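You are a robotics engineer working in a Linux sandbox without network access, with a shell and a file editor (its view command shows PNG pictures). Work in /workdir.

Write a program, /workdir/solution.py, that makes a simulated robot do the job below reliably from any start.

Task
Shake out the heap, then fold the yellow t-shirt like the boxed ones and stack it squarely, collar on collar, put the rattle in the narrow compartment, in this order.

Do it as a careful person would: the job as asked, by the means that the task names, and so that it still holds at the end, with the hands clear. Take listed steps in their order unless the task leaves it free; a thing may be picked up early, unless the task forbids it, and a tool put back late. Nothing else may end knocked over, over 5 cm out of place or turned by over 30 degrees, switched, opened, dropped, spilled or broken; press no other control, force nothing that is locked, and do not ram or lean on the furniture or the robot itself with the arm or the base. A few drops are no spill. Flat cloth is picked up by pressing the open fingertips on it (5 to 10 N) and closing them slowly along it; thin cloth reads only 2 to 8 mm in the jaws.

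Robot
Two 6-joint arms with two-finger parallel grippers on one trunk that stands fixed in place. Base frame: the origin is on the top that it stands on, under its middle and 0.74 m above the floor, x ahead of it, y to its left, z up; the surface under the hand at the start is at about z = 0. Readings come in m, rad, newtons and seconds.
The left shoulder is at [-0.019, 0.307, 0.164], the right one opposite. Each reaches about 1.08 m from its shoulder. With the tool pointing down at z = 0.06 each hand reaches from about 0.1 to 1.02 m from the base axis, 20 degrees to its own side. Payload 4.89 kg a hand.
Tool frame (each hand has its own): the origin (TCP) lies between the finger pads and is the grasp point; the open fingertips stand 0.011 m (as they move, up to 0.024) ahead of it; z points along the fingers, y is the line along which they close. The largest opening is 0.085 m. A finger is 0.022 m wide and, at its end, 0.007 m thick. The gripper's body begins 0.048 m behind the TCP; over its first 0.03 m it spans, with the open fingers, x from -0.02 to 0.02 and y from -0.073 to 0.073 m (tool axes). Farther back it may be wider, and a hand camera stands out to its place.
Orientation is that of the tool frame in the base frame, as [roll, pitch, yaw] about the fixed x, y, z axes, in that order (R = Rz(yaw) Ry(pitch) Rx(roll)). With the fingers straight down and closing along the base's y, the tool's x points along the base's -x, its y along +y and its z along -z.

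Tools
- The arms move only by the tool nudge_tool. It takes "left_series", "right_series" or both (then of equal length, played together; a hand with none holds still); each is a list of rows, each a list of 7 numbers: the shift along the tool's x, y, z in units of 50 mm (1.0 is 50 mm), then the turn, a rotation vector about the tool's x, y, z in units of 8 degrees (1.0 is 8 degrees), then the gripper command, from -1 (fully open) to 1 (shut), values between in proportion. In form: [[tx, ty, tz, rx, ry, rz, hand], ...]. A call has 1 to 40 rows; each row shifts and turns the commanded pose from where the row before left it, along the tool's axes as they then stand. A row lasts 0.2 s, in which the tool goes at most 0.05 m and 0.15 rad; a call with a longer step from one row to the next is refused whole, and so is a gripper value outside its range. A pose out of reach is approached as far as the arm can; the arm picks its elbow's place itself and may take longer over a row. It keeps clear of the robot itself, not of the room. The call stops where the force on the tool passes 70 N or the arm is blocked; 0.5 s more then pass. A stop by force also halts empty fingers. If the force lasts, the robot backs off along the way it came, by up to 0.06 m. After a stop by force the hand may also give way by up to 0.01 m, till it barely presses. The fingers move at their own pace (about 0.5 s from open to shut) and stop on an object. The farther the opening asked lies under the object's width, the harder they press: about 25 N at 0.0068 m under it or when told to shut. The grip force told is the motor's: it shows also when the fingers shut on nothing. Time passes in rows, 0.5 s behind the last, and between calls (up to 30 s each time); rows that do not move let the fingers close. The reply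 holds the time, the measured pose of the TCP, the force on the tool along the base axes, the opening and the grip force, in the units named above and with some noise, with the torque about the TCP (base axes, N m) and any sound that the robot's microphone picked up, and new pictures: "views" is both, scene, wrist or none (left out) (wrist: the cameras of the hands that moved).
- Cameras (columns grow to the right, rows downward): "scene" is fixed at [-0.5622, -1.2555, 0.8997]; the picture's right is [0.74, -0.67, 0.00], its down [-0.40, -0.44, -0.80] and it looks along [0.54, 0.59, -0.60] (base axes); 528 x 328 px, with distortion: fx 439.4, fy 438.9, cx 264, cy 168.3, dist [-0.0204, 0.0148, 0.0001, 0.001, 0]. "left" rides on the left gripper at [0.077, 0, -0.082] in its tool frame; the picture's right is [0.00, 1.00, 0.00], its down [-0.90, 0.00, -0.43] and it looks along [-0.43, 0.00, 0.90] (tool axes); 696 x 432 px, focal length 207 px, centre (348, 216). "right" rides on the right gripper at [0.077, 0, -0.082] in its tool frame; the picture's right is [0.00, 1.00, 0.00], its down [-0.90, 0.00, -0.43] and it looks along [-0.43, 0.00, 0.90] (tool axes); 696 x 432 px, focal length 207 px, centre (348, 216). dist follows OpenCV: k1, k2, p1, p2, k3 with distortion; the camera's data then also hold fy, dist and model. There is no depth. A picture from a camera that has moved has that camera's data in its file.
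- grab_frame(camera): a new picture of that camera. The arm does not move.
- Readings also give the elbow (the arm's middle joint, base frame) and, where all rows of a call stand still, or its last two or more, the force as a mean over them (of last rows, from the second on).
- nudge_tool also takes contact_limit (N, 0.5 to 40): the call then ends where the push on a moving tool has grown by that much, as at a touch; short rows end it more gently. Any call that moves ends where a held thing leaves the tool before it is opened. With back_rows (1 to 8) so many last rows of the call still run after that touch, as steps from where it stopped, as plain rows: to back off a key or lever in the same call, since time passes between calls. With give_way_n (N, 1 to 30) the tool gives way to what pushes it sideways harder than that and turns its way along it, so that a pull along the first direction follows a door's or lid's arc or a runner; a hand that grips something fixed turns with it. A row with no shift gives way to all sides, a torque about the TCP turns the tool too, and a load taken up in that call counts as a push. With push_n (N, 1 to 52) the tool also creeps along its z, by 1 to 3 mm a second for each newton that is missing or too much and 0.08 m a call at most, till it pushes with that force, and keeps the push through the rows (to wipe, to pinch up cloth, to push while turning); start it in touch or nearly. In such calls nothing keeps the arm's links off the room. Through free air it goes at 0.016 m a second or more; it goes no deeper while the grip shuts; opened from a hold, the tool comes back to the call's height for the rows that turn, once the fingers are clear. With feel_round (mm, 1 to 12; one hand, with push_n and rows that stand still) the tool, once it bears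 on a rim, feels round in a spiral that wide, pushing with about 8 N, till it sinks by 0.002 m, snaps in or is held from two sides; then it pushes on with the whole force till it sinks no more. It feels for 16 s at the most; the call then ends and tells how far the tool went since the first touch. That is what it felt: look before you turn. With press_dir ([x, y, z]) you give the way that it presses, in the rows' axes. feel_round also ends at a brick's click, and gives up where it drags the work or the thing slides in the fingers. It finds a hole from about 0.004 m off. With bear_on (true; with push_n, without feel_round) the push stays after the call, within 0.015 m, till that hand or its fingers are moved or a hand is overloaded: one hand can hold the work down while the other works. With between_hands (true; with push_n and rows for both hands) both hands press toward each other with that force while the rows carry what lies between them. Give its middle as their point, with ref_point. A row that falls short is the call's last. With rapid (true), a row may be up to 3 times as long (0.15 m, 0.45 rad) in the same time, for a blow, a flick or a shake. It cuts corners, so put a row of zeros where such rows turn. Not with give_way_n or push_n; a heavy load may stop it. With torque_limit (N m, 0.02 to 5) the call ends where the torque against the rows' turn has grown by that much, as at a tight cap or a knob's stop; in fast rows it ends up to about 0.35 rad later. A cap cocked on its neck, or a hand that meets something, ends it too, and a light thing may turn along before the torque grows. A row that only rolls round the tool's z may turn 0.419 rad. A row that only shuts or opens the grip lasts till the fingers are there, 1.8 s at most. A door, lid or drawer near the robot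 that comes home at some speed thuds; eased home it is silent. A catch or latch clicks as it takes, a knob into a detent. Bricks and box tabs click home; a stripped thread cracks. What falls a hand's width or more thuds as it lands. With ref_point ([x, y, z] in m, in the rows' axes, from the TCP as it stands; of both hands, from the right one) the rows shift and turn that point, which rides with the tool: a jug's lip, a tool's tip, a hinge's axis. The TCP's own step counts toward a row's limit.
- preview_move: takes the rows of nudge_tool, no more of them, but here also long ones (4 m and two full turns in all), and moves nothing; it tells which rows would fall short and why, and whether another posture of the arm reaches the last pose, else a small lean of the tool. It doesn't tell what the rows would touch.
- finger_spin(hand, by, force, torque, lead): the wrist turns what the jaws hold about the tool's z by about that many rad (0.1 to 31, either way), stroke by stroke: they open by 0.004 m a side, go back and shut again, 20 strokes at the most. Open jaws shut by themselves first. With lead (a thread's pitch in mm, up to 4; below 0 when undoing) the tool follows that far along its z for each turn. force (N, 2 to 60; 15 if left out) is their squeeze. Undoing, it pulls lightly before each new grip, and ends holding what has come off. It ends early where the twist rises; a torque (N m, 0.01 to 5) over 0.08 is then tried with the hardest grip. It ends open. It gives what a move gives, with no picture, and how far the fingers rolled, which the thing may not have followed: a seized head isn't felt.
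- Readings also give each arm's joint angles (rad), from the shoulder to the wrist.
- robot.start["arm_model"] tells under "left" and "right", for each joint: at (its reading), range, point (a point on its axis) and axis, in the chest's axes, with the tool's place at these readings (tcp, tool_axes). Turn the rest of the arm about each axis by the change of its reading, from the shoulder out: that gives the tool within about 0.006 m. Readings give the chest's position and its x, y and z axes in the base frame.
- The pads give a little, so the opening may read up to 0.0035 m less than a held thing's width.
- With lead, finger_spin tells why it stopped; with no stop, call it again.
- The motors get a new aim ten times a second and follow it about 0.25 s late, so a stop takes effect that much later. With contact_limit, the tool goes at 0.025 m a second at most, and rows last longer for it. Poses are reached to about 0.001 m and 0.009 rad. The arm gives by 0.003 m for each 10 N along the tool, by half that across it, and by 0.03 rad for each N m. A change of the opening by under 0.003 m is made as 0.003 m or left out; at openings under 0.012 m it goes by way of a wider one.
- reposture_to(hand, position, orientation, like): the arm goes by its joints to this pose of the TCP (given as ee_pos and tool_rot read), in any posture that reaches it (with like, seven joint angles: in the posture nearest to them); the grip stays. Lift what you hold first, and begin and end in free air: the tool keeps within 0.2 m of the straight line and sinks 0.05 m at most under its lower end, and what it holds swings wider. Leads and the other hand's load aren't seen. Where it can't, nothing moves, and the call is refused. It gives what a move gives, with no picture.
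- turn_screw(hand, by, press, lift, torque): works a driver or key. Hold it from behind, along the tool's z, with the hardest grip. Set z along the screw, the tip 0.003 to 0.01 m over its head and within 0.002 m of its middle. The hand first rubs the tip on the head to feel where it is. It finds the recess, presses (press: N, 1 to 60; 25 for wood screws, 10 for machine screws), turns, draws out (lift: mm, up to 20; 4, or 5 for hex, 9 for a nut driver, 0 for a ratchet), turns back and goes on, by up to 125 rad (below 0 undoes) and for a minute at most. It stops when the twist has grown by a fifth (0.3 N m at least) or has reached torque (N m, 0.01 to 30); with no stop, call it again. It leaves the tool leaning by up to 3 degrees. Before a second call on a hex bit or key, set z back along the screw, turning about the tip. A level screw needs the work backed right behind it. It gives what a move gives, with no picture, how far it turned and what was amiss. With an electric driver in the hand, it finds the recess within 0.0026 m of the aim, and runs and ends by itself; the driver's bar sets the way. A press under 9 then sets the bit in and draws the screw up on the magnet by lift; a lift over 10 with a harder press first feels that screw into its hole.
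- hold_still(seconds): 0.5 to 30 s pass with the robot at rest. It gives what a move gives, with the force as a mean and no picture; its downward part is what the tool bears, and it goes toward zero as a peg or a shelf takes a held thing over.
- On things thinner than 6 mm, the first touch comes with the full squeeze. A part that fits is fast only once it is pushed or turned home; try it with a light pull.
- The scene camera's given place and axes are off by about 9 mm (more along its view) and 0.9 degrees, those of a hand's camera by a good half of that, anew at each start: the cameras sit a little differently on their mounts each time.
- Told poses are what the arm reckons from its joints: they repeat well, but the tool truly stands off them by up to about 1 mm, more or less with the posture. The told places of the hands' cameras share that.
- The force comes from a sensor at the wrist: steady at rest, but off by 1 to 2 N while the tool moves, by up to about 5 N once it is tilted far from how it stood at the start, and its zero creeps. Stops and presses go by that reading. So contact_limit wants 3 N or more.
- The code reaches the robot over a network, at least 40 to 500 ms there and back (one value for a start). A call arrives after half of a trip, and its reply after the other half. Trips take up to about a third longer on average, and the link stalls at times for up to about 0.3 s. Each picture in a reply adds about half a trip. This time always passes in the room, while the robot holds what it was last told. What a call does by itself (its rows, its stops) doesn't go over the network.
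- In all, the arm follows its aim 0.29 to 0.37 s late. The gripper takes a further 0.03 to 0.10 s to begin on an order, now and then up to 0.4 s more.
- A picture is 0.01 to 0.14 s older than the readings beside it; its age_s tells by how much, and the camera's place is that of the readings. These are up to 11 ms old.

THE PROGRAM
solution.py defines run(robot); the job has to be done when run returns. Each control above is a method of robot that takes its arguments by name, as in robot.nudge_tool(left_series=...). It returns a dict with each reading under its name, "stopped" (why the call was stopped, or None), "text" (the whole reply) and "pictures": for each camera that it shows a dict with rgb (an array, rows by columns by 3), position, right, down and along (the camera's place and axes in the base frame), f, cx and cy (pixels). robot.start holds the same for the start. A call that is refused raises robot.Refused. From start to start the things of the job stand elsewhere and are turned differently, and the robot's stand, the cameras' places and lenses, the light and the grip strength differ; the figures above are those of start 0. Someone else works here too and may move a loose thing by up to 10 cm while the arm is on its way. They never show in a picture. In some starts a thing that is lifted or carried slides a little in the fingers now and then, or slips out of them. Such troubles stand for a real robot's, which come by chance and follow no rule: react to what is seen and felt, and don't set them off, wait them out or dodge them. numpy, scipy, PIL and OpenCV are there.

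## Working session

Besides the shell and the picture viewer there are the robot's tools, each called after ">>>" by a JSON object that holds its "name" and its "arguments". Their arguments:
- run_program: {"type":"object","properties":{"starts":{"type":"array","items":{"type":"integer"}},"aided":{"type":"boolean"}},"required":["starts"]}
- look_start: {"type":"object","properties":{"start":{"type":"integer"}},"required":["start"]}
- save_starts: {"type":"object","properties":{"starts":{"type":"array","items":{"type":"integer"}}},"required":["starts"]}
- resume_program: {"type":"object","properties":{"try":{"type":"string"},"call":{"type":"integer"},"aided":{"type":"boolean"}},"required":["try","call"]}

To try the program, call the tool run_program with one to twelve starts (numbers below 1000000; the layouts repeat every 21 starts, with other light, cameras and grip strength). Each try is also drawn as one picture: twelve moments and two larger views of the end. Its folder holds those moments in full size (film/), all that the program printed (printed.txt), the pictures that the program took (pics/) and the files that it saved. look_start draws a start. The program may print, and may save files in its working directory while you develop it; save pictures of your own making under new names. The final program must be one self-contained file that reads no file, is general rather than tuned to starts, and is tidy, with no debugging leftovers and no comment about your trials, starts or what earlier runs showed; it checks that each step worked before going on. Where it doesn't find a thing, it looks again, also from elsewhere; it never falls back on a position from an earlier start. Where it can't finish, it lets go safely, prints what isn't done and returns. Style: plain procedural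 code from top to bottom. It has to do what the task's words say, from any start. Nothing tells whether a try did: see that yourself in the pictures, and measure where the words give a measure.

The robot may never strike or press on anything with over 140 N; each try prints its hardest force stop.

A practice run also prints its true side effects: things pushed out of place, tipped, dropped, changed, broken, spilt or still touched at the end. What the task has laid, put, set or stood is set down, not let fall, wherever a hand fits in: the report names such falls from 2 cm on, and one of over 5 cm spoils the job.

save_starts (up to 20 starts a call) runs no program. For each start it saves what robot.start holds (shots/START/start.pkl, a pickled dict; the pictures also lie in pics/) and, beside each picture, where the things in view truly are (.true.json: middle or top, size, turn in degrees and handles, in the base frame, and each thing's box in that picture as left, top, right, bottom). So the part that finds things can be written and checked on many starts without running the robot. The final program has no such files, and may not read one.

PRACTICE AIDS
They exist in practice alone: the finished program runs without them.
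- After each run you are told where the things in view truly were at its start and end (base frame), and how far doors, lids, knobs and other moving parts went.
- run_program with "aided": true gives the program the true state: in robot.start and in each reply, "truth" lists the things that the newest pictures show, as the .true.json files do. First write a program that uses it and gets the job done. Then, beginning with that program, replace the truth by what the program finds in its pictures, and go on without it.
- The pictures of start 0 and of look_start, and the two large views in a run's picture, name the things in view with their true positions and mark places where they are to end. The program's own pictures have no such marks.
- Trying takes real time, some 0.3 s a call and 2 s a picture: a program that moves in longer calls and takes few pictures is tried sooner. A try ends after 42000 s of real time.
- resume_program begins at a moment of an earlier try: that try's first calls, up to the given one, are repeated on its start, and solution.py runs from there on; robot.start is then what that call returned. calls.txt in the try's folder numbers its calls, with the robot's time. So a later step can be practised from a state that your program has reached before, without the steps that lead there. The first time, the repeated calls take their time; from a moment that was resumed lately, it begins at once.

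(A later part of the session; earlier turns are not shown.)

```bash
cd /workdir; cat src/a_base.py
```

```text
"""Shake out the yellow t-shirt, fold it like the boxed ones, stack it on them, then put the rattle away.

A hand's pose is (x, y, z of the shut fingertips, yaw, lean toward x, lean toward y, opening): metres and degrees.
At yaw 0 the fingers close along y and the camera is on the robot's side.
"""
import re

import cv2
import numpy as np
from scipy.ndimage import gaussian_filter1d
from scipy.optimize import least_squares
from scipy.spatial import cKDTree
from scipy.spatial.transform import Rotation

HANDS = ("left", "right")
SIDE = {"left": 1, "right": -1}
JOINTS = [0, 1, 3, 4, 5, 6]
UPRIGHT = np.diag([-1.0, 1.0, -1.0])
TIP = 0.024                                  # the shut fingertips stand this far ahead of the TCP
WIDE = 0.085                                 # the largest opening
MIDDLE = -0.04                               # y of the stretch of table that both hands reach well
SIDE_WALL, SHELF_DEPTH, SHELF_HEIGHT = 0.58, 0.235, 0.675
PIXEL = 0.0015                               # grain of the views from above
S = {}                                       # the robot, and what is known of it and of the room


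class Trouble(Exception):
    """A step did not go as planned."""


class Blocked(Trouble):
    """There is no clear way to do a step; nothing has moved."""


# ---------------------------------------------------------------- geometry

def unit(v):
    return np.asarray(v, float) / (np.linalg.norm(v) + 1e-12)


def heading(v):
    return float(np.degrees(np.arctan2(v[1], v[0])))


def along(degrees):
    return np.array([np.cos(np.radians(degrees)), np.sin(np.radians(degrees))])


def across(v):
    return np.array([-v[1], v[0]])


def wrap(angle, period=360.0):
    return (angle + period / 2) % period - period / 2


def turn(vector):
    return cv2.Rodrigues(np.asarray(vector, float))[0]


def turn_vector(matrix):
    return cv2.Rodrigues(matrix)[0].ravel()


def leaning(lean):
    return turn(np.radians([lean[1], -lean[0], 0]))


def tool_frame(pose):
    """The TCP and the tool's axes at a pose."""
    axes = leaning(pose[4:6]) @ turn([0, 0, np.radians(pose[3])]) @ UPRIGHT
    return pose[:3] - TIP * axes[:, 2], axes


def attitude(axes, near):
    """The yaw, within half a turn of a given one, and the lean that give these axes of the tool."""
    lean = unit(axes[:2, 2]) * np.degrees(np.arccos(np.clip(-axes[2, 2], -1, 1)))
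    return near + wrap(heading((leaning(lean).T @ axes @ UPRIGHT)[:, 0]) - near), lean


def at(xy=None, z=None, yaw=None, lean=None, grip=None, pace=0.047):
    """A waypoint: what is left out stays as it is; pace is the longest step of a row on the way to it."""
    point = np.full(8, np.nan)
    for where, value in ((slice(0, 2), xy), (2, z), (3, yaw), (slice(4, 6), lean), (6, grip), (7, pace)):
        if value is not None:
            point[where] = value
    return point


def chain(*stages):
    """Joins stages, each {hand: waypoints}, into one path; a hand with fewer waypoints waits."""
    path = {hand: [] for hand in HANDS if any(hand in stage for stage in stages)}
    for stage in stages:
        length = max(len(points) for points in stage.values())
        for hand in path:
            points = list(stage.get(hand, []))
            path[hand] += points + [at()] * (length - len(points))
    return path


def row_poses(path, spin=8.0):
    """The pose of each hand after every row of a path."""
    path = chain(path)
    now = {hand: S["pose"][hand] for hand in path}
    rows = {hand: [] for hand in path}
    for points in zip(*path.values()):
        goal, count = {}, 1
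        for hand, point in zip(path, points):
            goal[hand] = np.where(np.isnan(point[:7]), now[hand], point[:7])
            change = goal[hand] - now[hand]
            tilt = np.linalg.norm(change[4:6])
            shift = np.linalg.norm(change[:3]) + TIP * np.radians(tilt)
            count = max(count, int(np.ceil(max(shift / point[7], np.hypot(change[3], tilt) / spin) - 1e-6)))
        for hand in path:
            rows[hand] += [now[hand] + (goal[hand] - now[hand]) * (i + 1) / count for i in range(count)]
        now = goal
    return rows


# ---------------------------------------------------------------- the arms and the room they need

def arm_at(hand, angles):
    """The joints' points and axes, the TCP and the tool's axes at these joint angles."""
    model = S["model"][hand]
    rotation, shift, points, axes = np.eye(3), S["chest"], [], []
    for j in JOINTS:
        points.append(rotation @ model["point"][j] + shift)
        axes.append(unit(rotation @ model["axis"][j]))
        step = turn(axes[-1] * (angles[j] - model["at"][j]))
        rotation, shift = step @ rotation, step @ (shift - points[-1]) + points[-1]
    return np.array(points), np.array(axes), rotation @ model["tcp"] + shift, rotation @ np.array(model["tool_axes"]).T


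def angles_for(hand, angles, pose):
    """The joint angles for a pose, found from nearby ones; None if it is out of reach or right over the arm's foot."""
    angles, (goal, goal_axes) = angles.copy(), tool_frame(pose)
    low, high = np.array(S["model"][hand]["range"])[JOINTS].T
    for _ in range(25):
        points, axes, tcp, tool = arm_at(hand, angles)
        error = np.r_[goal - tcp, turn_vector(goal_axes @ tool.T)]
        if np.abs(error).max() < 1e-3:
            in_range = np.all((angles[JOINTS] > low + 0.03) & (angles[JOINTS] < high - 0.03))
            return angles if in_range and np.linalg.norm((points[3] - points[0])[:2]) > 0.1 else None
        jacobian = np.vstack([np.cross(axes, tcp - points).T, axes.T])
        step = jacobian.T @ np.linalg.solve(jacobian @ jacobian.T + 1e-5 * np.eye(6), error)
        angles[JOINTS] += step * min(1, 0.4 / np.abs(step).max())
    return None


def arm_balls(hand, angles):
    """The arm's links as balls (x, y, z, radius): six for the foot and upper arm, and last, six for the hand."""
    joint, _, tcp, tool = arm_at(hand, angles)
    offset, wrist = unit(joint[4] - joint[3]), unit(joint[5] - joint[4])
    elbow = joint[2] + offset * ((joint[3] - joint[2]) @ offset)
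    balls = [(np.r_[joint[0][:2], 0.10], 0.08), (np.r_[joint[0][:2], 0.16], 0.08), (joint[1], 0.085)]
    balls += [(joint[1] + (joint[2] - joint[1]) * part, 0.06) for part in (0.25, 0.5, 0.75)]
    balls += [(joint[2], 0.08), (elbow, 0.065), (joint[3] - offset * 0.015, 0.055),
              ((joint[3] + joint[4]) / 2, 0.045), (joint[4] - wrist * 0.015, 0.055)]
    balls += [(elbow + (joint[3] - elbow) * part, 0.048) for part in (0.2, 0.4, 0.6, 0.8)]
    balls += [(tcp + tool @ place, radius) for place, radius in (
        ((0, 0, -0.255), 0.055), ((0, 0, -0.19), 0.045), ((0, 0, -0.13), 0.045),
        ((0.085, 0, -0.10), 0.028), ((0, 0.04, -0.07), 0.031), ((0, -0.04, -0.07), 0.031))]
    return np.array([(*centre, radius) for centre, radius in balls])


def gap_between(these, those):
    return float((np.linalg.norm(these[:, None, :3] - those[:, :3], axis=2) - these[:, None, 3] - those[:, 3]).min())


def room_gap(balls):
    """How far the balls keep from the walls, the shelf, the table and the robot's post."""
    x, y, z, radius = balls.T
    shelf = np.hypot(np.maximum(S["wall"] - SHELF_DEPTH - x, 0), np.maximum(SHELF_HEIGHT - z, 0))
    post = np.hypot(x + 0.3 * np.maximum(z - 0.1, 0), y) - 0.025
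    bracket = np.linalg.norm(np.maximum(np.abs(balls[:, :3] - (0.01, 0, 0.08)) - (0.07, 0.03, 0.015), 0), axis=1)
    return float((np.min([S["wall"] - x, SIDE_WALL - y, shelf, post, bracket, z + 0.015], axis=0) - radius).min())


def clearance(path):
    """The least room that a path leaves around the arms; negative if it can't be followed."""
    rows, angles = row_poses(path), dict(S["angles"])
    balls = {hand: arm_balls(hand, angles[hand]) for hand in HANDS}
    least = 1.0
    for i in range(len(next(iter(rows.values()))))[::-2][::-1]:
        for hand in rows:
            angles[hand] = angles_for(hand, angles[hand], rows[hand][i])
            if angles[hand] is None:
                return -1.0
            balls[hand] = arm_balls(hand, angles[hand])
            least = min(least, room_gap(balls[hand]), gap_between(balls[hand][:6], balls[hand][-6:]) - 0.01)
        least = min(least, gap_between(balls["left"], balls["right"]) - 0.01)
        if least < 0:
            break
    return least


# ---------------------------------------------------------------- moving

def note(reply):
    for hand in HANDS:
        S["tool"][hand] = (np.array(reply[hand + "_ee_pos"], float),
                           Rotation.from_euler("xyz", reply[hand + "_tool_rot"]).as_matrix())
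        S["angles"][hand] = np.array(reply[hand + "_joint angles"], float)
        S["force"][hand] = np.array(reply[hand + "_force"], float)
        S["width"][hand] = reply[hand + "_width"]
        S["squeeze"][hand] = reply[hand + "_finger_force"]


def measured_pose(hand):
    (tcp, axes), asked = S["tool"][hand], S["pose"][hand]
    yaw, lean = attitude(axes, asked[3])
    return np.r_[tcp + TIP * axes[:, 2], yaw, lean, asked[6]]


def begin(robot):
    S.update(robot=robot, model=robot.start["arm_model"], chest=np.array(robot.start["chest position"], float),
             tool={}, angles={}, force={}, width={}, squeeze={}, pose={}, marks={hand: [] for hand in HANDS})
    note(robot.start)
    S["wall"] = max([0.68] + [arm_balls(hand, S["angles"][hand])[:, 0].max() + 0.07 for hand in HANDS])
    for hand in HANDS:
        S["pose"][hand] = np.r_[np.zeros(6), S["width"][hand]]
        S["pose"][hand] = measured_pose(hand)


def series(hand, poses):
    """Rows for nudge_tool. A hand that presses on something stands off the pose it was last told."""
    place, axes = tool_frame(S["pose"][hand]) if np.linalg.norm(S["force"][hand]) > 2.5 else S["tool"][hand]
    rows = []
    for pose in poses:
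        next_place, next_axes = tool_frame(pose)
        rows.append(np.r_[axes.T @ (next_place - place) / 0.05, turn_vector(axes.T @ next_axes) / np.radians(8),
                          np.clip(1 - 2 * pose[6] / WIDE, -1, 1)].tolist())
        place, axes = next_place, next_axes
    return rows


def move(path, **options):
    """Follows a path. Tells whether it ended early at a touch that was asked for; any other stop is Trouble."""
    rows = row_poses(path, 22.0 if options.get("rapid") else 7.8)
    while any(rows.values()):
        part = {hand: poses[:40] for hand, poses in rows.items()}
        try:
            reply = S["robot"].nudge_tool(views="none", **options,
                                          **{hand + "_series": series(hand, part[hand]) for hand in part})
        except S["robot"].Refused as refusal:
            raise Trouble("a move was refused: %s" % refusal)
        note(reply)
        S["pose"].update({hand: poses[-1] for hand, poses in part.items()})
        astray = any(np.linalg.norm(measured_pose(hand)[:3] - S["pose"][hand][:3]) > 0.02 for hand in part)
        if not reply["stopped"] and not astray:
            rows = {hand: poses[40:] for hand, poses in rows.items()}
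            continue
        found = re.search(r"row (\d+)(?: \((left|right) hand\))?.*left the tool", reply["stopped"] or "")
        row = min(int(found[1]), len(next(iter(part.values())))) if found else 0
        S["pose"].update({hand: poses[row - 1] for hand, poses in part.items()})
        harmless = found and all(S["pose"][hand][6] > 0.012 for hand in part if found[2] in (hand, None))
        for hand in part:
            S["pose"][hand] = measured_pose(hand)
            if S["squeeze"][hand] < 3:
                S["pose"][hand][6] = S["width"][hand]
        if harmless:
            rows = row_poses({hand: [np.r_[pose, 0.047] for pose in poses[row:]] for hand, poses in rows.items()}, 7.9)
        elif "contact_limit" in options and reply["stopped"]:
            return True
        else:
            raise Trouble("a move ended early: %s" % (reply["stopped"] or "it fell short"))
    return False


def in_reach(path):
    """Whether the robot itself finds that it can follow a path."""
    rows = row_poses(path)
    every = 1 + len(next(iter(rows.values()))) // 40
    try:
        reply = S["robot"].preview_move(**{hand + "_series": series(hand, rows[hand][::-every][::-1]) for hand in rows})
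    except S["robot"].Refused:
        return False
    return "fall short" not in reply["text"]


REST = {"left": at((0.42, 0.36), 0.20, -10, (0, 0), WIDE), "right": at((0.42, -0.44), 0.20, 10, (0, 0), WIDE)}


def routes(goals):
    """Ways through free air to the goals, the shortest first; a hand without a goal goes to rest."""
    goals = {**REST, **goals}
    up = {hand: [at(z=np.clip(S["pose"][hand][2], 0.13, 0.33))] for hand in HANDS}
    over = {hand: [np.r_[goal[:2], np.clip(goal[2], 0.13, 0.33), goal[3:]]] for hand, goal in goals.items()}
    down = {hand: [goal] for hand, goal in goals.items()}
    yield chain(up, over, down)
    for first, second in (HANDS, HANDS[::-1]):
        yield chain(up, {first: over[first]}, {second: over[second]}, down)
    out = {hand: [at((max(S["pose"][hand][0], 0.36), S["pose"][hand][1]))] for hand in HANDS}
    inward = {hand: [at((max(goal[0], 0.36), goal[1]), over[hand][0][2], goal[3])] for hand, goal in goals.items()}
    yield chain(up, out, inward, over, down)
    yield chain(up, out, {hand: [REST[hand]] for hand in HANDS}, inward, over, down)


def route(goals, then=None):
    """A clear way to the goals that also leaves the path behind it clear, with the room it leaves; or None."""
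    best = None
    for way in routes(goals):
        room = clearance(chain(way, then) if then else way)
        if room > 0.002 and (best is None or room > best[1]):
            best = (way, room)
        if room > 0.012:
            break
    return best


def travel(goals):
    found = route(goals)
    if found is None:
        raise Blocked("no clear way for the hands")
    move(found[0])
```

```bash
cd /workdir; cat src/b_see.py
```

```text
# ---------------------------------------------------------------- pictures

def project(picture, points):
    ray = np.asarray(points, float) - picture["position"]
    depth = np.maximum(ray @ picture["along"], 1e-3)
    return np.stack([picture["cx"] + picture["f"] * (ray @ picture["right"]) / depth,
                     picture["cy"] + picture["f"] * (ray @ picture["down"]) / depth], -1)


def remounted(picture, error):
    """The picture with its camera shifted and turned by an error of the mount, given in the camera's axes."""
    axes = np.array([picture["right"], picture["down"], picture["along"]], float)
    right, down, ahead = turn(error[3:]).T @ axes
    return {**picture, "position": picture["position"] + error[:3] @ axes, "right": right, "down": down, "along": ahead}


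def expected_marks(picture, hand):
    """Where the open fingers should show: the columns of their inner corners, then the rows of their tips."""
    tcp, axes = S["tool"][hand]
    corners = np.array([(x, side * WIDE / 2, 0.010) for x in (-0.011, 0.009) for side in (-1, 1)])
    pixels = project(picture, tcp + corners @ axes.T)
    return np.r_[pixels[:2, 0], pixels[2:, 1]]


def finger_marks(rgb, expected):
    """Where the open fingers do show, or None if they don't stand out."""
    marks = np.zeros(4)
    for i, inward in enumerate((1, -1)):
        column, row = int(expected[i]) - 55, int(expected[i + 2]) - 45
        patch = rgb[row:row + 105, column:column + 110].max(2).astype(np.float32)[:, ::inward]
        patch = cv2.resize(patch, None, fx=4, fy=4, interpolation=cv2.INTER_LINEAR)
        dark, light = np.percentile(patch, 3), np.median(patch[:, -100:])
        finger = largest_part(patch < dark + 0.4 * (light - dark))
        if light < 1.6 * dark or not finger.any():
            return None
        top = np.flatnonzero(finger.any(1))[0]
        inner = np.flatnonzero(finger[top:top + 140].any(0))[-1] + 1
        marks[i], marks[i + 2] = column + 55 + inward * (inner / 4 - 55), row + top / 4
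    return marks if abs(marks[2] - marks[3]) < 4 and np.abs(marks - expected).max() < 32 else None


def take_picture(hand):
    """A picture from an open hand. The fingers in it tell how the camera truly sits on its mount."""
    picture = dict(S["robot"].grab_frame(camera=hand)["pictures"][hand])
    marks = finger_marks(picture["rgb"], expected_marks(picture, hand))
    if marks is not None:
        S["marks"][hand].append(marks)
    if S["marks"][hand]:
        seen, spread = np.median(S["marks"][hand], axis=0), np.repeat([0.004, 0.006], 3)
        error = least_squares(lambda e: np.r_[2 * (expected_marks(remounted(picture, e * spread), hand) - seen), e],
                              np.zeros(6), diff_step=1e-3).x
        picture = remounted(picture, error * spread)
    left, right, _, tip = expected_marks(picture, hand)
    row, column = np.indices(picture["rgb"].shape[:2])
    outside = np.maximum(np.maximum(left - column, column - right) - 25, 0)
    free = (row < tip - 5 + 0.55 * outside) | ((column > left + 5) & (column < right - 5) & (row < tip + 85))
    free = cv2.distanceTransform(np.pad(free, 1).astype(np.uint8), cv2.DIST_L2, 3)[1:-1, 1:-1]
    picture.update(free=np.clip((free - 1) / 15, 0, 1), cx=picture["cx"] - 0.5, cy=picture["cy"] - 0.5)
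    return picture


def look_from(poses):
    travel(poses)
    return [take_picture(hand) for hand in poses]


def from_above(picture, image, area, z):
    """An image as it would show from straight above on the level z: rows run along x, columns along y."""
    x, y = np.meshgrid(np.arange(area[0], area[2], PIXEL), np.arange(area[1], area[3], PIXEL), indexing="ij")
    pixels = project(picture, np.stack([x, y, np.full_like(x, z)], -1)).clip(-10, 5000).astype(np.float32)
    return cv2.remap(image.astype(np.float32), pixels[..., 0], pixels[..., 1], cv2.INTER_LINEAR)


def blend(pictures, images, area, z):
    """One view from above out of several; the camera that stands nearest over a place counts most."""
    total, weights = 0, 0
    x, y = np.meshgrid(np.arange(area[0], area[2], PIXEL), np.arange(area[1], area[3], PIXEL), indexing="ij")
    for picture, image in zip(pictures, images):
        off = np.hypot(x - picture["position"][0], y - picture["position"][1])
        weight = from_above(picture, picture["free"], area, z) * np.exp(-np.minimum(off, 0.8) / 0.04)
        total, weights = total + from_above(picture, image, area, z) * weight, weights + weight
    return total / (weights + 1e-20), weights > 1e-12


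def log_colours(picture, blur=0.7):
    return np.moveaxis(np.log(cv2.GaussianBlur(picture["rgb"].astype(np.float32), (0, 0), blur) + 6), 2, 0)


def largest_part(mask):
    count, labels, stats, _ = cv2.connectedComponentsWithStats(mask.astype(np.uint8))
    return labels == 1 + stats[1:, 4].argmax() if count > 1 else np.zeros(mask.shape, bool)


def opened(mask, size):
    return cv2.morphologyEx(mask.astype(np.uint8), cv2.MORPH_OPEN, np.ones((size, size), np.uint8)) > 0


def places(mask, area):
    return np.argwhere(mask) * PIXEL + area[:2]


def resample(points, step=0.003):
    """Even steps round a closed line, counterclockwise, and the outward normal at each."""
    if np.sum(points[:, 0] * np.roll(points[:, 1], -1) - points[:, 1] * np.roll(points[:, 0], -1)) < 0:
        points = points[::-1]
    closed = np.vstack([points, points[:1]])
    length = np.r_[0, np.cumsum(np.linalg.norm(np.diff(closed, axis=0), axis=1))]
    points = np.stack([np.interp(np.arange(0, length[-1], step), length, closed[:, k]) for k in (0, 1)], 1)
    tangent = np.roll(points, -1, 0) - np.roll(points, 1, 0)
    return points, np.c_[tangent[:, 1], -tangent[:, 0]] / (np.linalg.norm(tangent, axis=1, keepdims=True) + 1e-9)


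def shape_of(mask, area):
    """The largest patch of a mask, holes filled: its mask, the points inside it, its outline and normals."""
    contours = cv2.findContours(largest_part(mask).astype(np.uint8), cv2.RETR_EXTERNAL, cv2.CHAIN_APPROX_NONE)[0]
    if not contours or len(contours[0]) < 20:
        return None
    filled = cv2.drawContours(np.zeros(mask.shape, np.uint8), contours, 0, 1, -1) > 0
    line, normals = resample(gaussian_filter1d(contours[0][:, 0, ::-1] * PIXEL + area[:2], 1.2, axis=0, mode="wrap"))
    return {"mask": filled, "area": area, "inside": places(filled, area)[::7], "size": filled.sum() * PIXEL ** 2,
            "outline": line + normals * PIXEL / 2, "normals": normals}


def covers(shape, points):
    index = np.round((np.asarray(points) - shape["area"][:2]) / PIXEL).astype(int)
    index = np.clip(index, 0, np.array(shape["mask"].shape) - 1)
    return shape["mask"][index[..., 0], index[..., 1]]


def find_wall(picture):
    """The x at which the table meets the wall ahead: the sharpest straight drop in the wood's colour."""
    area = (0.58, -0.40, 0.86, 0.40)
    red, green, blue = log_colours(picture)
    warmth = from_above(picture, red - blue + 0.5 * green, area, 0.0)
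    seen = from_above(picture, picture["free"], area, 0.0) > 0.5
    drop = np.ma.masked_array(warmth[:-4] - warmth[4:], ~(seen[:-4] & seen[4:]))
    drop = np.where(drop.count(1) > 60, np.ma.median(drop, axis=1).filled(0), 0)
    sharp = drop - gaussian_filter1d(drop, 8)
    return area[0] + (sharp.argmax() + 2) * PIXEL if sharp.max() > 0.02 else None


def yellowness(picture):
    """About 0 on the table and 1 on the yellow cloth, whatever the light and the camera's cast."""
    red, green, blue = log_colours(picture)
    lit = (red > np.log(45)) & (picture["free"] > 0)
    tint = 2 * green - red - blue
    tint = tint - np.percentile(tint[lit & (red > np.median(red[lit]))], 35)
    core = largest_part(opened((tint > 0.35) & lit & (red > green), 3))
    return np.where(lit, tint / (np.median(tint[core]) if core.sum() > 100 else 0.5), 0).clip(-1, 1.2)


def find_cloth(pictures, z=0.005):
    """The yellow cloth as seen from above, or None; "whole" tells that all of its rim was in view."""
    area = (-0.10, -1.0, S["wall"] - 0.004, 0.56)
    yellow, seen = blend(pictures, [yellowness(picture) for picture in pictures], area, z)
    cloth = shape_of(opened(yellow > 0.55, 3), area)
    if cloth is None or cloth["size"] < 0.008:
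        return None
    cloth["whole"] = seen[cv2.dilate(cloth["mask"].astype(np.uint8), np.ones((7, 7), np.uint8)) > 0].all()
    colours = [log_colours(picture) for picture in pictures]
    redness = blend(pictures, [red - green for red, green, _ in colours], area, z)[0]
    inner = opened(cv2.erode(cloth["mask"].astype(np.uint8), np.ones((7, 7), np.uint8)), 3)
    cloth["print"] = places(opened(inner & (redness > np.median(redness[cloth["mask"]]) + 0.2), 2), area)
    return cloth


# ---------------------------------------------------------------- reading the shirt

# Half of a flat t-shirt's outline: u runs from the collar to the hem, v to the side; with each stretch's name and weight.
PATTERN = [(0.012, 0.0, "collar", 3), (0.009, 0.030, "collar", 3), (0.0, 0.050, "collar", 3),
           (0.011, 0.058, "shoulder", 2), (0.044, 0.133, "sleeve", 1.5), (0.075, 0.190, "sleeve", 1.5),
           (0.120, 0.245, "cuff", 1.5), (0.196, 0.187, "cuff", 1.5), (0.176, 0.153, "side", 0.7),
           (0.430, 0.154, "hem", 0.7), (0.430, 0.0, "hem", 0.7)]
LENGTH, HALF_WIDTH = PATTERN[-2][:2]
PRINT_AT = 0.145    # u of the print on the chest


def pattern():
    """The whole outline in even steps, with the normal, name and weight of each point."""
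    half = np.array([corner[:2] for corner in PATTERN])
    points, normals = resample(np.vstack([half, half[-2:0:-1] * (1, -1)]))
    fine = np.vstack([np.linspace(a, b, 50, endpoint=False) for a, b in zip(half, half[1:])])
    stretch = cKDTree(fine).query(np.c_[points[:, 0], np.abs(points[:, 1])])[1] // 50
    return points, normals, np.array([PATTERN[i][2] for i in stretch]), np.array([PATTERN[i][3] for i in stretch])


def on_shirt(shirt, u, v):
    return shirt["origin"] + np.multiply.outer(u, shirt["axis"]) + np.multiply.outer(v, across(shirt["axis"]))


def in_shirt(shirt, points):
    return (np.asarray(points) - shirt["origin"]) @ np.c_[shirt["axis"], across(shirt["axis"])]


def settle_pattern(cloth, shirt, points, normals, weights):
    """Slides the pattern onto the stretches of the outline near it; tells how well each of its points matches."""
    tree = cKDTree(np.c_[cloth["outline"], 0.012 * cloth["normals"]])
    for reach in (0.010, 0.008, 0.006, 0.005, 0.005, 0.004, 0.004, 0.004):
        here = on_shirt(shirt, *points.T)
        facing = on_shirt(shirt, *normals.T) - shirt["origin"]
        distance, nearest = tree.query(np.c_[here, 0.012 * facing])
        normal = cloth["normals"][nearest]
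        gap = np.sum((cloth["outline"][nearest] - here) * normal, 1)
        weight = np.sqrt(weights) * np.exp(-0.25 * (distance / (reach + 0.003)) ** 2)
        centre = np.average(here, axis=0, weights=weight + 1e-9)
        arms = np.c_[normal, np.sum(across((here - centre).T).T * normal, 1)] * weight[:, None]
        step = np.linalg.solve(arms.T @ arms + np.diag([0.3, 0.3, 0.003]), arms.T @ (gap * weight))
        swing = turn([0, 0, step[2]])[:2, :2]
        shirt = {"origin": centre + step[:2] + swing @ (shirt["origin"] - centre), "axis": swing @ shirt["axis"]}
    return shirt, np.exp(-0.5 * (distance / 0.008) ** 4)


def read_shirt(cloth):
    """Where the shirt's pattern fits the outline best, and how much of each of its stretches shows there."""
    points, normals, names, weights = pattern()
    rim, rim_normals = cloth["outline"], cloth["normals"]
    low, guesses = rim.min(0) - 0.5, []
    for angle in range(0, 360, 4):
        axes = np.array([along(angle), across(along(angle))])
        i, j = np.nonzero(normals @ axes @ rim_normals.T > 0.96)
        cell = ((rim[j] - (points @ axes)[i] - low) / 0.006).astype(int).clip(0, 299)
        votes = np.bincount(cell @ (300, 1), weights[i], 90000).reshape(300, 300)
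        votes = cv2.GaussianBlur(votes, (0, 0), 0.9)
        peak = np.unravel_index(votes.argmax(), votes.shape)
        guesses.append((votes[peak], {"origin": low + (np.array(peak) + 0.5) * 0.006, "axis": axes[0]}))
    best = None
    flat = cv2.fillPoly(np.zeros((300, 300), np.uint8), [np.int32((points[:, ::-1] + 0.5) / 0.004)], 1)
    flat = cv2.dilate(flat, np.ones((5, 5), np.uint8))
    for _, guess in sorted(guesses, key=lambda pair: -pair[0])[:24]:
        shirt, match = settle_pattern(cloth, guess, points, normals, weights)
        cell = ((in_shirt(shirt, cloth["inside"]) + 0.5) / 0.004).astype(int).clip(0, 299)
        shirt["astray"] = cloth["size"] * np.mean(flat[cell[:, 0], cell[:, 1]] == 0)
        shirt["score"] = 0.003 * match @ weights - 20 * shirt["astray"]
        shirt["shows"] = {name: [match[(names == name) & (points[:, 1] * side > 0)].mean() for side in (-1, 1)]
                          for name in set(names)}
        if best is None or shirt["score"] > best["score"]:
            best = shirt
    best["front_up"] = len(cloth["print"]) * PIXEL ** 2 > 0.00005
    return best


def shoulders_show(cloth, shirt):
    return min(shirt["shows"]["collar"]) > 0.3 and min(shirt["shows"]["shoulder"]) > 0.45 and shirt["score"] > 0.75 and cloth["size"] > 0.07


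def flat_place(cloth, shirt):
    """The place of a shirt that lies open and flat, with its axis down the middle of the body; else None."""
    if cloth["size"] < 0.12 or not shoulders_show(cloth, shirt):
        return None
    lower_body = cloth["inside"][in_shirt(shirt, cloth["inside"])[:, 0] > 0.25]
    shirt = {**shirt, "axis": unit(lower_body.mean(0) - shirt["origin"])}
    body = on_shirt(shirt, *np.meshgrid(np.linspace(0.07, LENGTH - 0.045, 20), np.linspace(-0.128, 0.128, 15)))
    u, v = in_shirt(shirt, cloth["outline"]).T
    sleeves = min(v[u < 0.22].max(), -v[u < 0.22].min()) > HALF_WIDTH + 0.015
    return shirt if covers(cloth, body).mean() > 0.99 and sleeves and u.min() > -0.012 else None


def find_hem(cloth):
    """A straight stretch of the outline between two corners that is as long as the hem, as a shirt's place; or None."""
    rim, best = cloth["outline"], (0.006, None)
    for angle in range(0, 360, 2) if cloth["size"] > 0.066 else ():
        axis = along(angle)
        depth, v = (rim @ axis).max() - rim @ axis, rim @ across(axis)
        widths = [np.ptp(v[np.abs(depth - inside) < 0.004]) for inside in (0.022, 0.05, 0.08)]
        middle = (v[depth < 0.022].min() + v[depth < 0.022].max()) / 2
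        line = (np.abs(v - middle) < HALF_WIDTH - 0.03) & (cloth["normals"] @ axis > 0.3) & (depth < 0.06)
        fits = line.sum() > 70 and 0.275 < widths[0] < 0.325 and 0.235 < min(widths) and max(widths) < 0.335
        if fits and np.std(depth[line]) < best[0]:
            origin = (np.median(rim[line] @ axis) - LENGTH) * axis + middle * across(axis)
            best = (np.std(depth[line]), {"origin": origin, "axis": axis, "width": widths[0]})
    return best[1]


def tip_of(cloth, point):
    """The place to pinch a tip of the outline, and the heading from it into the cloth."""
    distance = np.linalg.norm(cloth["inside"] - point, axis=1)
    place = cloth["inside"][distance < 0.037].mean(0)
    return place, heading(cloth["inside"][distance < 0.09].mean(0) - place)


def loose_ends(cloth):
    """The outline's tips, first those that stick out most and so have least of the cloth on them."""
    crowd = cKDTree(cloth["inside"]).query_ball_point(cloth["outline"], 0.045, return_length=True)
    ends = []
    for point in cloth["outline"][np.argsort(crowd)]:
        if all(np.linalg.norm(point - end) > 0.06 for end in ends):
            ends.append(point)
    return ends[:6]


def far_ends(cloth):
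    rim = cloth["outline"]
    apart = np.linalg.norm(rim[:, None] - rim[None], axis=2)
    return rim[list(np.unravel_index(apart.argmax(), apart.shape))]


def rectangle(shape, axis):
    """A folded shirt as a rectangle: origin in the middle of one end, axis about as given, length and width."""
    rim, normals = shape["outline"], shape["normals"]
    for _ in range(3):
        u, slopes = rim @ axis, []
        middle = np.abs(u - (u.min() + u.max()) / 2) < 0.36 * np.ptp(u)
        sides = [middle & (normals @ across(axis) * side > 0.8) for side in (-1, 1)]
        if min(side.sum() for side in sides) < 8:
            break
        slopes = [np.polyfit(u[side], rim[side] @ across(axis), 1)[0] for side in sides]
        axis = unit(axis + np.mean(slopes) * across(axis))
    u, v = rim @ axis, rim @ across(axis)
    low, high = [np.median(v[side]) for side in sides] if slopes else (v.min(), v.max())
    end = np.median(np.sort(u)[-int(0.6 * (high - low) / 0.003):])
    return {"origin": u.min() * axis + (low + high) / 2 * across(axis), "axis": axis,
            "length": end - u.min(), "width": high - low}


def is_neat(cloth, pack, length, width):
    """Whether the outline is a full rectangle of about this size, but for the shoulders, with nothing sticking out."""
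    u, v = in_shirt(pack, cloth["outline"]).T
    core = np.meshgrid(np.linspace(0.055, pack["length"] - 0.018, 12), np.linspace(-1, 1, 12) * (pack["width"] / 2 - 0.015))
    return (abs(pack["length"] - length) < 0.024 and abs(pack["width"] - width) < 0.02 and covers(cloth, on_shirt(pack, *core)).all()
            and np.abs(v).max() < pack["width"] / 2 + 0.014 and u.max() < pack["length"] + 0.014)


def faces_up(cloth, pack):
    """Whether the print shows where it does when the collar lies spread on top, in the middle."""
    if len(cloth["print"]) * PIXEL ** 2 < 0.001:
        return False
    u, v = in_shirt(pack, np.median(cloth["print"], axis=0))
    return abs(u - PRINT_AT) < 0.022 and abs(v) < 0.02


ROUNDING = 0.006    # the shaded rim of a boxed shirt, which does not show its colour


def find_pile(pictures):
    """The top shirt in the box, as a rectangle whose origin is at the collar, with its height; or None."""
    area = (-0.10, -1.05, 0.60, -0.40)
    colours = [log_colours(picture) for picture in pictures]
    redness = [(red - green).clip(0, 0.9) * (red > np.log(35)) for red, green, _ in colours]
    rough = shape_of(opened(blend(pictures, redness, area, 0.045)[0] > 0.6, 5), area)
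    if rough is None or rough["size"] < 0.02:
        return None
    area = (*(rough["outline"].min(0) - 0.03), *(rough["outline"].max(0) + 0.03))
    levels = np.arange(0.015, 0.09, 0.002)
    unlike = [np.std([from_above(*pair, area, z) > 0.55 for pair in zip(pictures, redness)], axis=0).sum() for z in levels]
    top = levels[np.argmin(gaussian_filter1d(unlike, 1))]
    shape = shape_of(opened(blend(pictures, redness, area, top)[0] > 0.5, 5), area)
    corners = cv2.boxPoints(cv2.minAreaRect(shape["outline"].astype(np.float32)))
    axis = unit(max(corners[1] - corners[0], corners[2] - corners[1], key=np.linalg.norm))
    u = shape["inside"] @ axis
    if np.sum(u < u.min() + 0.02) > np.sum(u > u.max() - 0.02):
        axis = -axis
    pile = rectangle(shape, axis)
    return {"origin": on_shirt(pile, -ROUNDING, 0.0), "axis": pile["axis"], "top": top + 0.01,
            "length": pile["length"] + 2 * ROUNDING, "width": pile["width"] + 2 * ROUNDING}


# ---------------------------------------------------------------- the rattle and its compartment

BALL, BALLS_APART = 0.031, 0.078


def find_compartment(picture, pile):
    """The free floor of the narrow compartment behind the pile: its middle, long axis and length; or None."""
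    seed = on_shirt(pile, pile["length"] + 0.062, 0.0)
    area = (*(seed - 0.2), *(seed + 0.2))
    red, green, blue = [from_above(picture, colour, area, 0.004) for colour in log_colours(picture)]
    near = np.abs(in_shirt({**pile, "origin": seed}, places(np.ones(red.shape, bool), area))).reshape(*red.shape, 2)
    sample = (near[..., 0] < 0.012) & (near[..., 1] < 0.07)
    off = [colour - np.median(colour[sample]) for colour in (red - blue, red - green, green)]
    floor = (np.abs(off[0]) < 0.16) & (np.abs(off[1]) < 0.1) & (off[2] > -0.7) & (near[..., 0] < 0.05)
    shape = shape_of(opened(floor & (from_above(picture, picture["free"], area, 0.004) > 0.2), 5), area)
    if shape is None:
        return None
    corners = cv2.boxPoints(cv2.minAreaRect(shape["outline"].astype(np.float32)))
    axis = unit(max(corners[1] - corners[0], corners[2] - corners[1], key=np.linalg.norm))
    u, v = (places(shape["mask"], area) @ np.c_[axis, across(axis)]).T
    counts, edges = np.histogram(u, np.arange(u.min(), u.max() + 0.006, 0.006))
    free = edges[np.flatnonzero(largest_part(counts[None] > 0.75 * np.percentile(counts, 75)))] + 0.003
    middle = free.mean() * axis + v[(u > free[0]) & (u < free[-1])].mean() * across(axis)
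    fits = 0.13 < np.ptp(free) < 0.3 and 0.04 < counts.max() * PIXEL ** 2 / 0.006 < 0.1
    return {"middle": middle, "axis": axis, "length": np.ptp(free)} if fits else None


def ball_rays(picture, mask):
    """The direction to each round patch of a mask, and how far a ball that looks so large would be."""
    disc = cv2.getStructuringElement(cv2.MORPH_ELLIPSE, (7, 7))
    patches = cv2.morphologyEx((mask & (picture["free"] > 0)).astype(np.uint8), cv2.MORPH_OPEN, disc)
    _, _, stats, centres = cv2.connectedComponentsWithStats(patches)
    rays = []
    for (_, _, width, height, size), (column, row) in zip(stats[1:], centres[1:]):
        ray = picture["along"] + ((column - picture["cx"]) * np.array(picture["right"])
                                  + (row - picture["cy"]) * np.array(picture["down"])) / picture["f"]
        if size > 30 and size > 0.5 * width * height and ray[2] < -0.2:
            rays.append((unit(ray), picture["f"] * BALL * np.linalg.norm(ray) ** 1.5 / np.sqrt(size * 4 / np.pi)))
    return rays


def find_rattle(picture):
    """The rattle's middle (x, y, z) and long axis, from its red and its blue ball; or None."""
    red, green, blue = log_colours(picture)
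    rosy, warm = [tint - np.median(tint[picture["free"] > 0]) for tint in (red + blue - 2 * green, red - green)]
    best = (0.85, None)
    for red_ray, red_range in ball_rays(picture, (rosy > 0.25) & (warm > 0.15) & (red > np.log(45))):
        for blue_ray, blue_range in ball_rays(picture, (warm < -0.25) & (green > np.log(35))):
            camera = np.array(picture["position"])
            drop = BALLS_APART / (np.linalg.norm(red_ray / red_ray[2] - blue_ray / blue_ray[2]) + 1e-6)
            z = camera[2] - drop
            if not -0.02 < z < 0.13:
                continue
            level = z if z > 0.055 else BALL / 2
            ends = [camera + ray * (level - camera[2]) / ray[2] for ray in (red_ray, blue_ray)]
            misfit = 10 * abs(z - level) + sum(abs(np.log(np.linalg.norm(end - camera) / far))
                                               for end, far in zip(ends, (red_range, blue_range)))
            if misfit < best[0]:
                best = (misfit, {"middle": (ends[0] + ends[1]) / 2, "axis": unit((ends[1] - ends[0])[:2])})
    return best[1]
```

```bash
cd /workdir; sed -n 1,290p src/c_do.py
```

```text
# ---------------------------------------------------------------- looking for things

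OVER_MIDDLE = {hand: at((0.43, MIDDLE + 0.14 * SIDE[hand]), 0.29, -90 * SIDE[hand], (0, 0), WIDE) for hand in HANDS}
OVER_SIDES = {"left": at((0.43, 0.27), 0.29, 0, (0, 0), WIDE), "right": at((0.46, -0.62), 0.29, 0, (0, 0), WIDE)}


def look_at(place, height=0.22):
    """A picture from right over a place, by the hand on its side."""
    hand = "left" if place[1] > MIDDLE + 0.12 else "right"
    for yaw in (0, -90 * SIDE[hand]):
        pose = at(np.minimum(place + 0.02 * along(yaw), (S["wall"] - 0.12, 0.36)), height, yaw, -6 * along(yaw), WIDE)
        if route({hand: pose}):
            return look_from({hand: pose})
    return []


def see_cloth(pictures=None, z=0.005):
    """Looks for the yellow cloth, from more and more places till all of it is in view."""
    pictures = pictures or look_from(OVER_MIDDLE)
    cloth = find_cloth(pictures, z)
    if cloth is None:
        pictures += look_from(OVER_SIDES) + look_from(OVER_MIDDLE)
        cloth = find_cloth(pictures, z)
    if cloth is None:
        raise Trouble("the yellow shirt is not in sight")
    if not cloth["whole"]:
        cloth = find_cloth(pictures + look_at(cloth["inside"].mean(0), 0.29), z) or cloth
    return cloth


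def see_pile():
    place = np.array([0.22, -0.74])
    for _ in range(3):
        pictures = []
        for shift in (-0.06, 0.06):
            pictures += look_from({"right": at(place + (0.09, shift), 0.25, 0, (-20, 0), WIDE)})
        pile = find_pile(pictures)
        if pile is None:
            place = place + (0.08, 0.08)
            continue
        return pile
    raise Trouble("the boxed shirts are not in sight")


# ---------------------------------------------------------------- pinching cloth

PRESS = -0.003      # where the fingertips are sent to press on cloth


def yaws_for(hand, closing, swing=0.0):
    """The yaws that close along a heading, first the one that turns the camera away from the other hand."""
    best = -45 * SIDE[hand] - swing
    first = best + wrap(closing - 90 - best, 180)
    return [first, first - 180 * np.sign(first - best or 1)]


def first_clear(plans):
    """Of several plans, each with "spots" to go down on and a "path" to follow from there, one that is clear."""
    best = None
    for plan in plans:
        hover = {hand: spot + at(z=0.025, xy=0, yaw=0, lean=0, grip=0, pace=0) for hand, spot in plan["spots"].items()}
        down = {hand: [np.r_[spot[:7], 0.013]] for hand, spot in plan["spots"].items()}
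        found = route(hover, chain(down, plan["path"]))
        if found and (best is None or found[1] > best["room"] + 0.002):
            best = {**plan, "way": chain(found[0], down), "room": found[1]}
        if best and best["room"] > 0.008:
            break
    if best is None:
        raise Blocked("no clear way to take hold of the cloth")
    return best


def press(plan):
    """Brings the open fingertips down on the plan's spots, till they press gently."""
    move(plan["way"])
    for _ in range(3):
        push = {hand: S["force"][hand][2] for hand in plan["spots"]}
        wrong = {hand: [at(z=S["pose"][hand][2] + (force - 8) * 0.0004)] for hand, force in push.items()
                 if not 2.5 < force < 17}
        if not wrong:
            return
        move(wrong)


def closing(plan):
    """The rows that close the pressing fingers along the cloth; "drift" moves a hand on meanwhile."""
    path = {}
    for hand in plan["spots"]:
        pose, drift = S["pose"][hand], np.asarray(plan.get("drift", {}).get(hand, (0.0, 0.0)))
        path[hand] = [at(pose[:2] + drift * i / 4, pose[2] + 0.0006 * i, pose[3] + 0.7 * (i % 2), grip=pose[6] * (1 - i / 4))
                      for i in range(1, 5)] + [at(z=pose[2] + 0.006)]
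    return path


def holding(hands):
    return all(S["width"][hand] > 0.0012 for hand in hands)


def letting_go(place, z, sweep=(0.0, 0.0)):
    """Opens the fingers over a place; a sweep brushes the edge that they held flat."""
    return [at(place + np.multiply(sweep, part), z + rise, grip=opening)
            for part, rise, opening in ((0, 0.003, 0.02), (0.5, 0.005, 0.03), (1, 0.006, 0.035))] + [at(z=z + 0.02), at(z=0.13)]


def shaking(hands, z):
    return {hand: [at(z=height, pace=0.14) for height in (z + 0.11, z + 0.11, z, z) * 2] for hand in hands}


# ---------------------------------------------------------------- shaking out

def hanging(hand, yaw):
    return at((0.35, MIDDLE + 0.25 * SIDE[hand]), 0.46, yaw)


def drawing_out(hand, yaw):
    """Lays what hangs from one hand on the table, drawn out toward that hand's side."""
    side = SIDE[hand]
    end = np.array([0.42, MIDDLE + 0.24 * side])
    return [at((0.325, MIDDLE - 0.19 * side), 0.44, yaw), at(end - (0, 0.06 * side), 0.03), at(end, 0.008), *letting_go(end, 0.008)]


def set_down():
    """Lays down what the hands still hold and leaves them open and clear. Tells the way it trails, if one hand drew it out."""
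    S["pose"].update({hand: measured_pose(hand) for hand in HANDS})
    holders = [hand for hand in HANDS if S["squeeze"][hand] > 3 and holding([hand])]
    if len(holders) == 1 and S["pose"][holders[0]][2] > 0.15:
        hand, other = holders[0], HANDS[holders[0] == "left"]
        for yaw in (S["pose"][hand][3], 0):
            path = chain({other: [at(z=max(S["pose"][other][2], 0.13), grip=WIDE), REST[other]]},
                         {hand: [at(z=max(S["pose"][hand][2], 0.25)), at((0.35, MIDDLE + 0.25 * SIDE[hand]), 0.3, yaw, (0, 0)),
                                 hanging(hand, yaw)] + drawing_out(hand, yaw)})
            if clearance(path) > 0.002:
                move(path)
                return (0, -SIDE[hand])
    if holders:
        move({hand: [at(z=0.018, pace=0.01 if S["pose"][hand][2] < 0.15 else 0.047)] for hand in holders}, contact_limit=6.0)
    move({hand: [at(grip=max(S["pose"][hand][6], 0.04)), at(z=max(S["pose"][hand][2], 0.13))] for hand in HANDS})
    return None


def floor_at(place):
    """The height of what cloth lies on at a place: the table or the pile. None near the box's walls."""
    pile = S["pile"]
    u, v = in_shirt(pile, place)
    if 0.035 < u < pile["length"] - 0.035 and abs(v) < pile["width"] / 2 - 0.03:
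        return pile["top"]
    return 0.0 if u < -0.06 or abs(v) > pile["width"] / 2 + 0.08 else None


def shake_by_one_end(cloth, trail):
    """Lifts the cloth by a loose end, shakes it, and draws it out along the table. Tells the way it trails.

    What hung lowest and so trails the last time is a corner of the shirt, and the end to take.
    """
    def plans():
        ends = loose_ends(cloth)
        if trail is None:
            ends[:3] = sorted(ends[:3], key=lambda end: np.linalg.norm(end - (0.35, MIDDLE)))
        else:
            ends.sort(key=lambda end: -end @ trail)
        for place, inward in [tip_of(cloth, end) for end in ends] + [(cloth["inside"].mean(0), 90.0)]:
            floor = floor_at(place)
            for hand in () if floor is None else HANDS[::-1] if place[1] < 0.05 else HANDS:
                swing = wrap(-165 * SIDE[hand] - inward)
                for yaw in sorted(yaws_for(hand, inward + 90), key=lambda yaw: abs(wrap(yaw + swing))):
                    held = wrap(yaw + swing + 90 * SIDE[hand]) - 90 * SIDE[hand]
                    lift = [at(z=floor + 0.03), at(((place[0] + 0.70) / 3, place[1] - 0.08 * SIDE[hand]), 0.28, (yaw + held) / 2),
                            hanging(hand, held)]
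                    yield {"spots": {hand: at(place, floor + PRESS, yaw, (0, 0), 0.045)}, "hand": hand, "lift": lift, "held": held,
                           "path": chain({hand: lift}, shaking([hand], 0.46), {hand: drawing_out(hand, held)})}

    plan = first_clear(plans())
    hand = plan["hand"]
    press(plan)
    move(chain(closing(plan), {hand: plan["lift"]}))
    if not holding([hand]):
        raise Trouble("the pinch came up empty")
    move(shaking([hand], 0.46), rapid=True)
    move({hand: drawing_out(hand, plan["held"])})
    return (0, -SIDE[hand])


def side_by_side(x, apart, z, yaws, lean=0.0, pace=0.047):
    return {hand: [at((x, MIDDLE + SIDE[hand] * apart / 2), z, yaws[hand], (lean, 0), pace=pace)] for hand in HANDS}


def shake_by_two(grips, hang, way_for, longest=None, margin=0.125, sweep=0.0):
    """Lifts the cloth by two grips (place, closing heading, opening), shakes it and lays it down. Tells the way it trails.

    It is laid away from the robot (way 1), up to a margin from the wall, or toward the robot (way -1).
    With longest, the hands first part by up to that much, till they feel the cloth taut between them.
    """
    def shake_and_lay(way, apart, yaws, lean):
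        far = min(S["wall"], 0.73) - margin
        first, last = (0.175, far) if way > 0 else (far + 0.03 + 0.0006 * lean, 0.245 if apart < 0.33 else 0.30)
        down = side_by_side(last, apart, 0.007, yaws, pace=0.028)
        return (chain(side_by_side(0.31, apart, hang, yaws), shaking(HANDS, hang), side_by_side(first, apart, hang, yaws, lean)),
                chain(side_by_side(last - 0.05 * way, apart, 0.03, yaws), down,
                      {hand: letting_go(down[hand][0][:2], 0.007, (way * sweep, 0)) for hand in HANDS}))

    def plans():
        for left, right in sorted((grips, grips[::-1]), key=lambda pair: pair[1][0][1] - pair[0][0][1]):
            grip, line = {"left": left, "right": right}, left[0] - right[0]
            swing, middle = wrap(90 - heading(line)), (left[0] + right[0]) / 2
            if abs(swing) > 115:
                continue
            way = way_for(swing)
            apart = min(np.linalg.norm(line) + 0.003, 0.50)
            options = {hand: yaws_for(hand, grip[hand][1], swing) for hand in HANDS}
            for pick in ((0, 0), (0, 1), (1, 0)):
                yaw = {hand: options[hand][k] for hand, k in zip(HANDS, pick)}
                held = {hand: yaw[hand] + swing for hand in HANDS}
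                halfway = {hand: [at(z=0.025), at((middle + (0.31, MIDDLE)) / 2 + SIDE[hand] * apart / 2 * along(90 - swing / 2),
                                                  0.6 * hang, held[hand] - swing / 2)] for hand in HANDS}
                lift = chain(halfway, side_by_side(0.31, apart, hang, held))
                for lean in (-22, -32, -42) if way > 0 else (0, 25, 40, 52):
                    yield {"spots": {hand: at(grip[hand][0], PRESS, yaw[hand], (0, 0), grip[hand][2]) for hand in HANDS},
                           "lift": lift, "held": held, "way_to_lay": way, "lean": lean, "apart": apart,
                           "path": chain(lift, *shake_and_lay(way, max(apart, (longest or 0) - 0.06), held, lean))}

    plan = first_clear(plans())
    apart = plan["apart"]
    press(plan)
    move(chain(closing(plan), plan["lift"]))
    if longest and holding(HANDS):
        move(side_by_side(0.31, longest, hang, plan["held"], pace=0.004), contact_limit=3.0)
        apart = np.linalg.norm(S["pose"]["left"][:2] - S["pose"]["right"][:2]) - 0.016
    for path, rapid in zip(shake_and_lay(plan["way_to_lay"], apart, plan["held"], plan["lean"]), (True, False)):
        if not holding(HANDS):
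            raise Trouble("a hand lost the cloth")
        move(path, rapid=rapid)
    return (-plan["way_to_lay"], 0)


def shake_by_far_ends(cloth):
    grips = [(place, inward + 90, 0.045) for place, inward in (tip_of(cloth, end) for end in far_ends(cloth))]
    return shake_by_two(grips, 0.32, lambda swing: -1, longest=0.54)


def edge_grips(cloth, shirt, edge, half_apart, inward):
    """Two grips just inside the edge that runs across the shirt at about u = edge."""
    rim, grips = in_shirt(shirt, cloth["outline"]), []
    for v in (-half_apart, half_apart):
        beside = rim[(np.abs(rim[:, 1] - v) < 0.004) & (np.abs(rim[:, 0] - edge) < 0.03), 0]
        if not len(beside):
            raise Blocked("the edge is not in the open")
        u = inward * ((inward * beside).min() + 0.0205)
        grips.append((on_shirt(shirt, u, v), heading(shirt["axis"]), 0.035))
    return grips


def shake_by_shoulders(cloth, shirt):
    """Lays the shirt on its other side: collar and sleeves droop toward the side that was under, and so end up spread."""
    return shake_by_two(edge_grips(cloth, shirt, 0.045, 0.135, 1), 0.40,
                        lambda swing: np.sign(along(heading(shirt["axis"]) + swing)[0]), sweep=0.025)


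def shake_by_hem(cloth, hem):
    return shake_by_two(edge_grips(cloth, hem, LENGTH, hem["width"] / 2 - 0.018, -1), 0.45, lambda swing: 1, margin=0.10)


def holds_for(cloth, shirt, trail, done):
    """What the shirt can be shaken by now, the best first. Holds that keep failing give way to a fresh beginning."""
    hem, by_edges = find_hem(cloth), len(done) >= 5 and set(done[-5:]) <= {"shoulders", "hem"}
    tired = by_edges or (hem and done[-2:] == ["shoulders"] * 2)
    if shoulders_show(cloth, shirt) and (not tired or (shirt["front_up"] and done[-6:] != ["shoulders"] * 6)):
        yield "shoulders", lambda: shake_by_shoulders(cloth, shirt)
    if hem and not by_edges and done[-2:] != ["hem"] * 2:
        yield "hem", lambda: shake_by_hem(cloth, hem)
    drawn_out = np.linalg.norm(np.subtract(*far_ends(cloth))) > 0.39
    if done[-1:] == ["one end"] and trail is not None and (drawn_out or done[-3:] == ["one end"] * 3):
        yield "far ends", lambda: shake_by_far_ends(cloth)
    yield "one end", lambda: shake_by_one_end(cloth, trail)


def shake_out(cloth):
    """Shakes the shirt till it lies open and flat on its front. Tells its outline and place then."""
    done, trail, shirt = [], None, read_shirt(cloth)
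    while S["shakes left"] > 0:
        S["shakes left"] -= 1
        for name, shake in holds_for(cloth, shirt, trail, done):
            try:
                trail = shake()
            except Blocked:
                continue
            except Trouble as trouble:
                print("Trying again:", trouble)
                trail, name = set_down(), "one end"
            done.append(name)
            break
```

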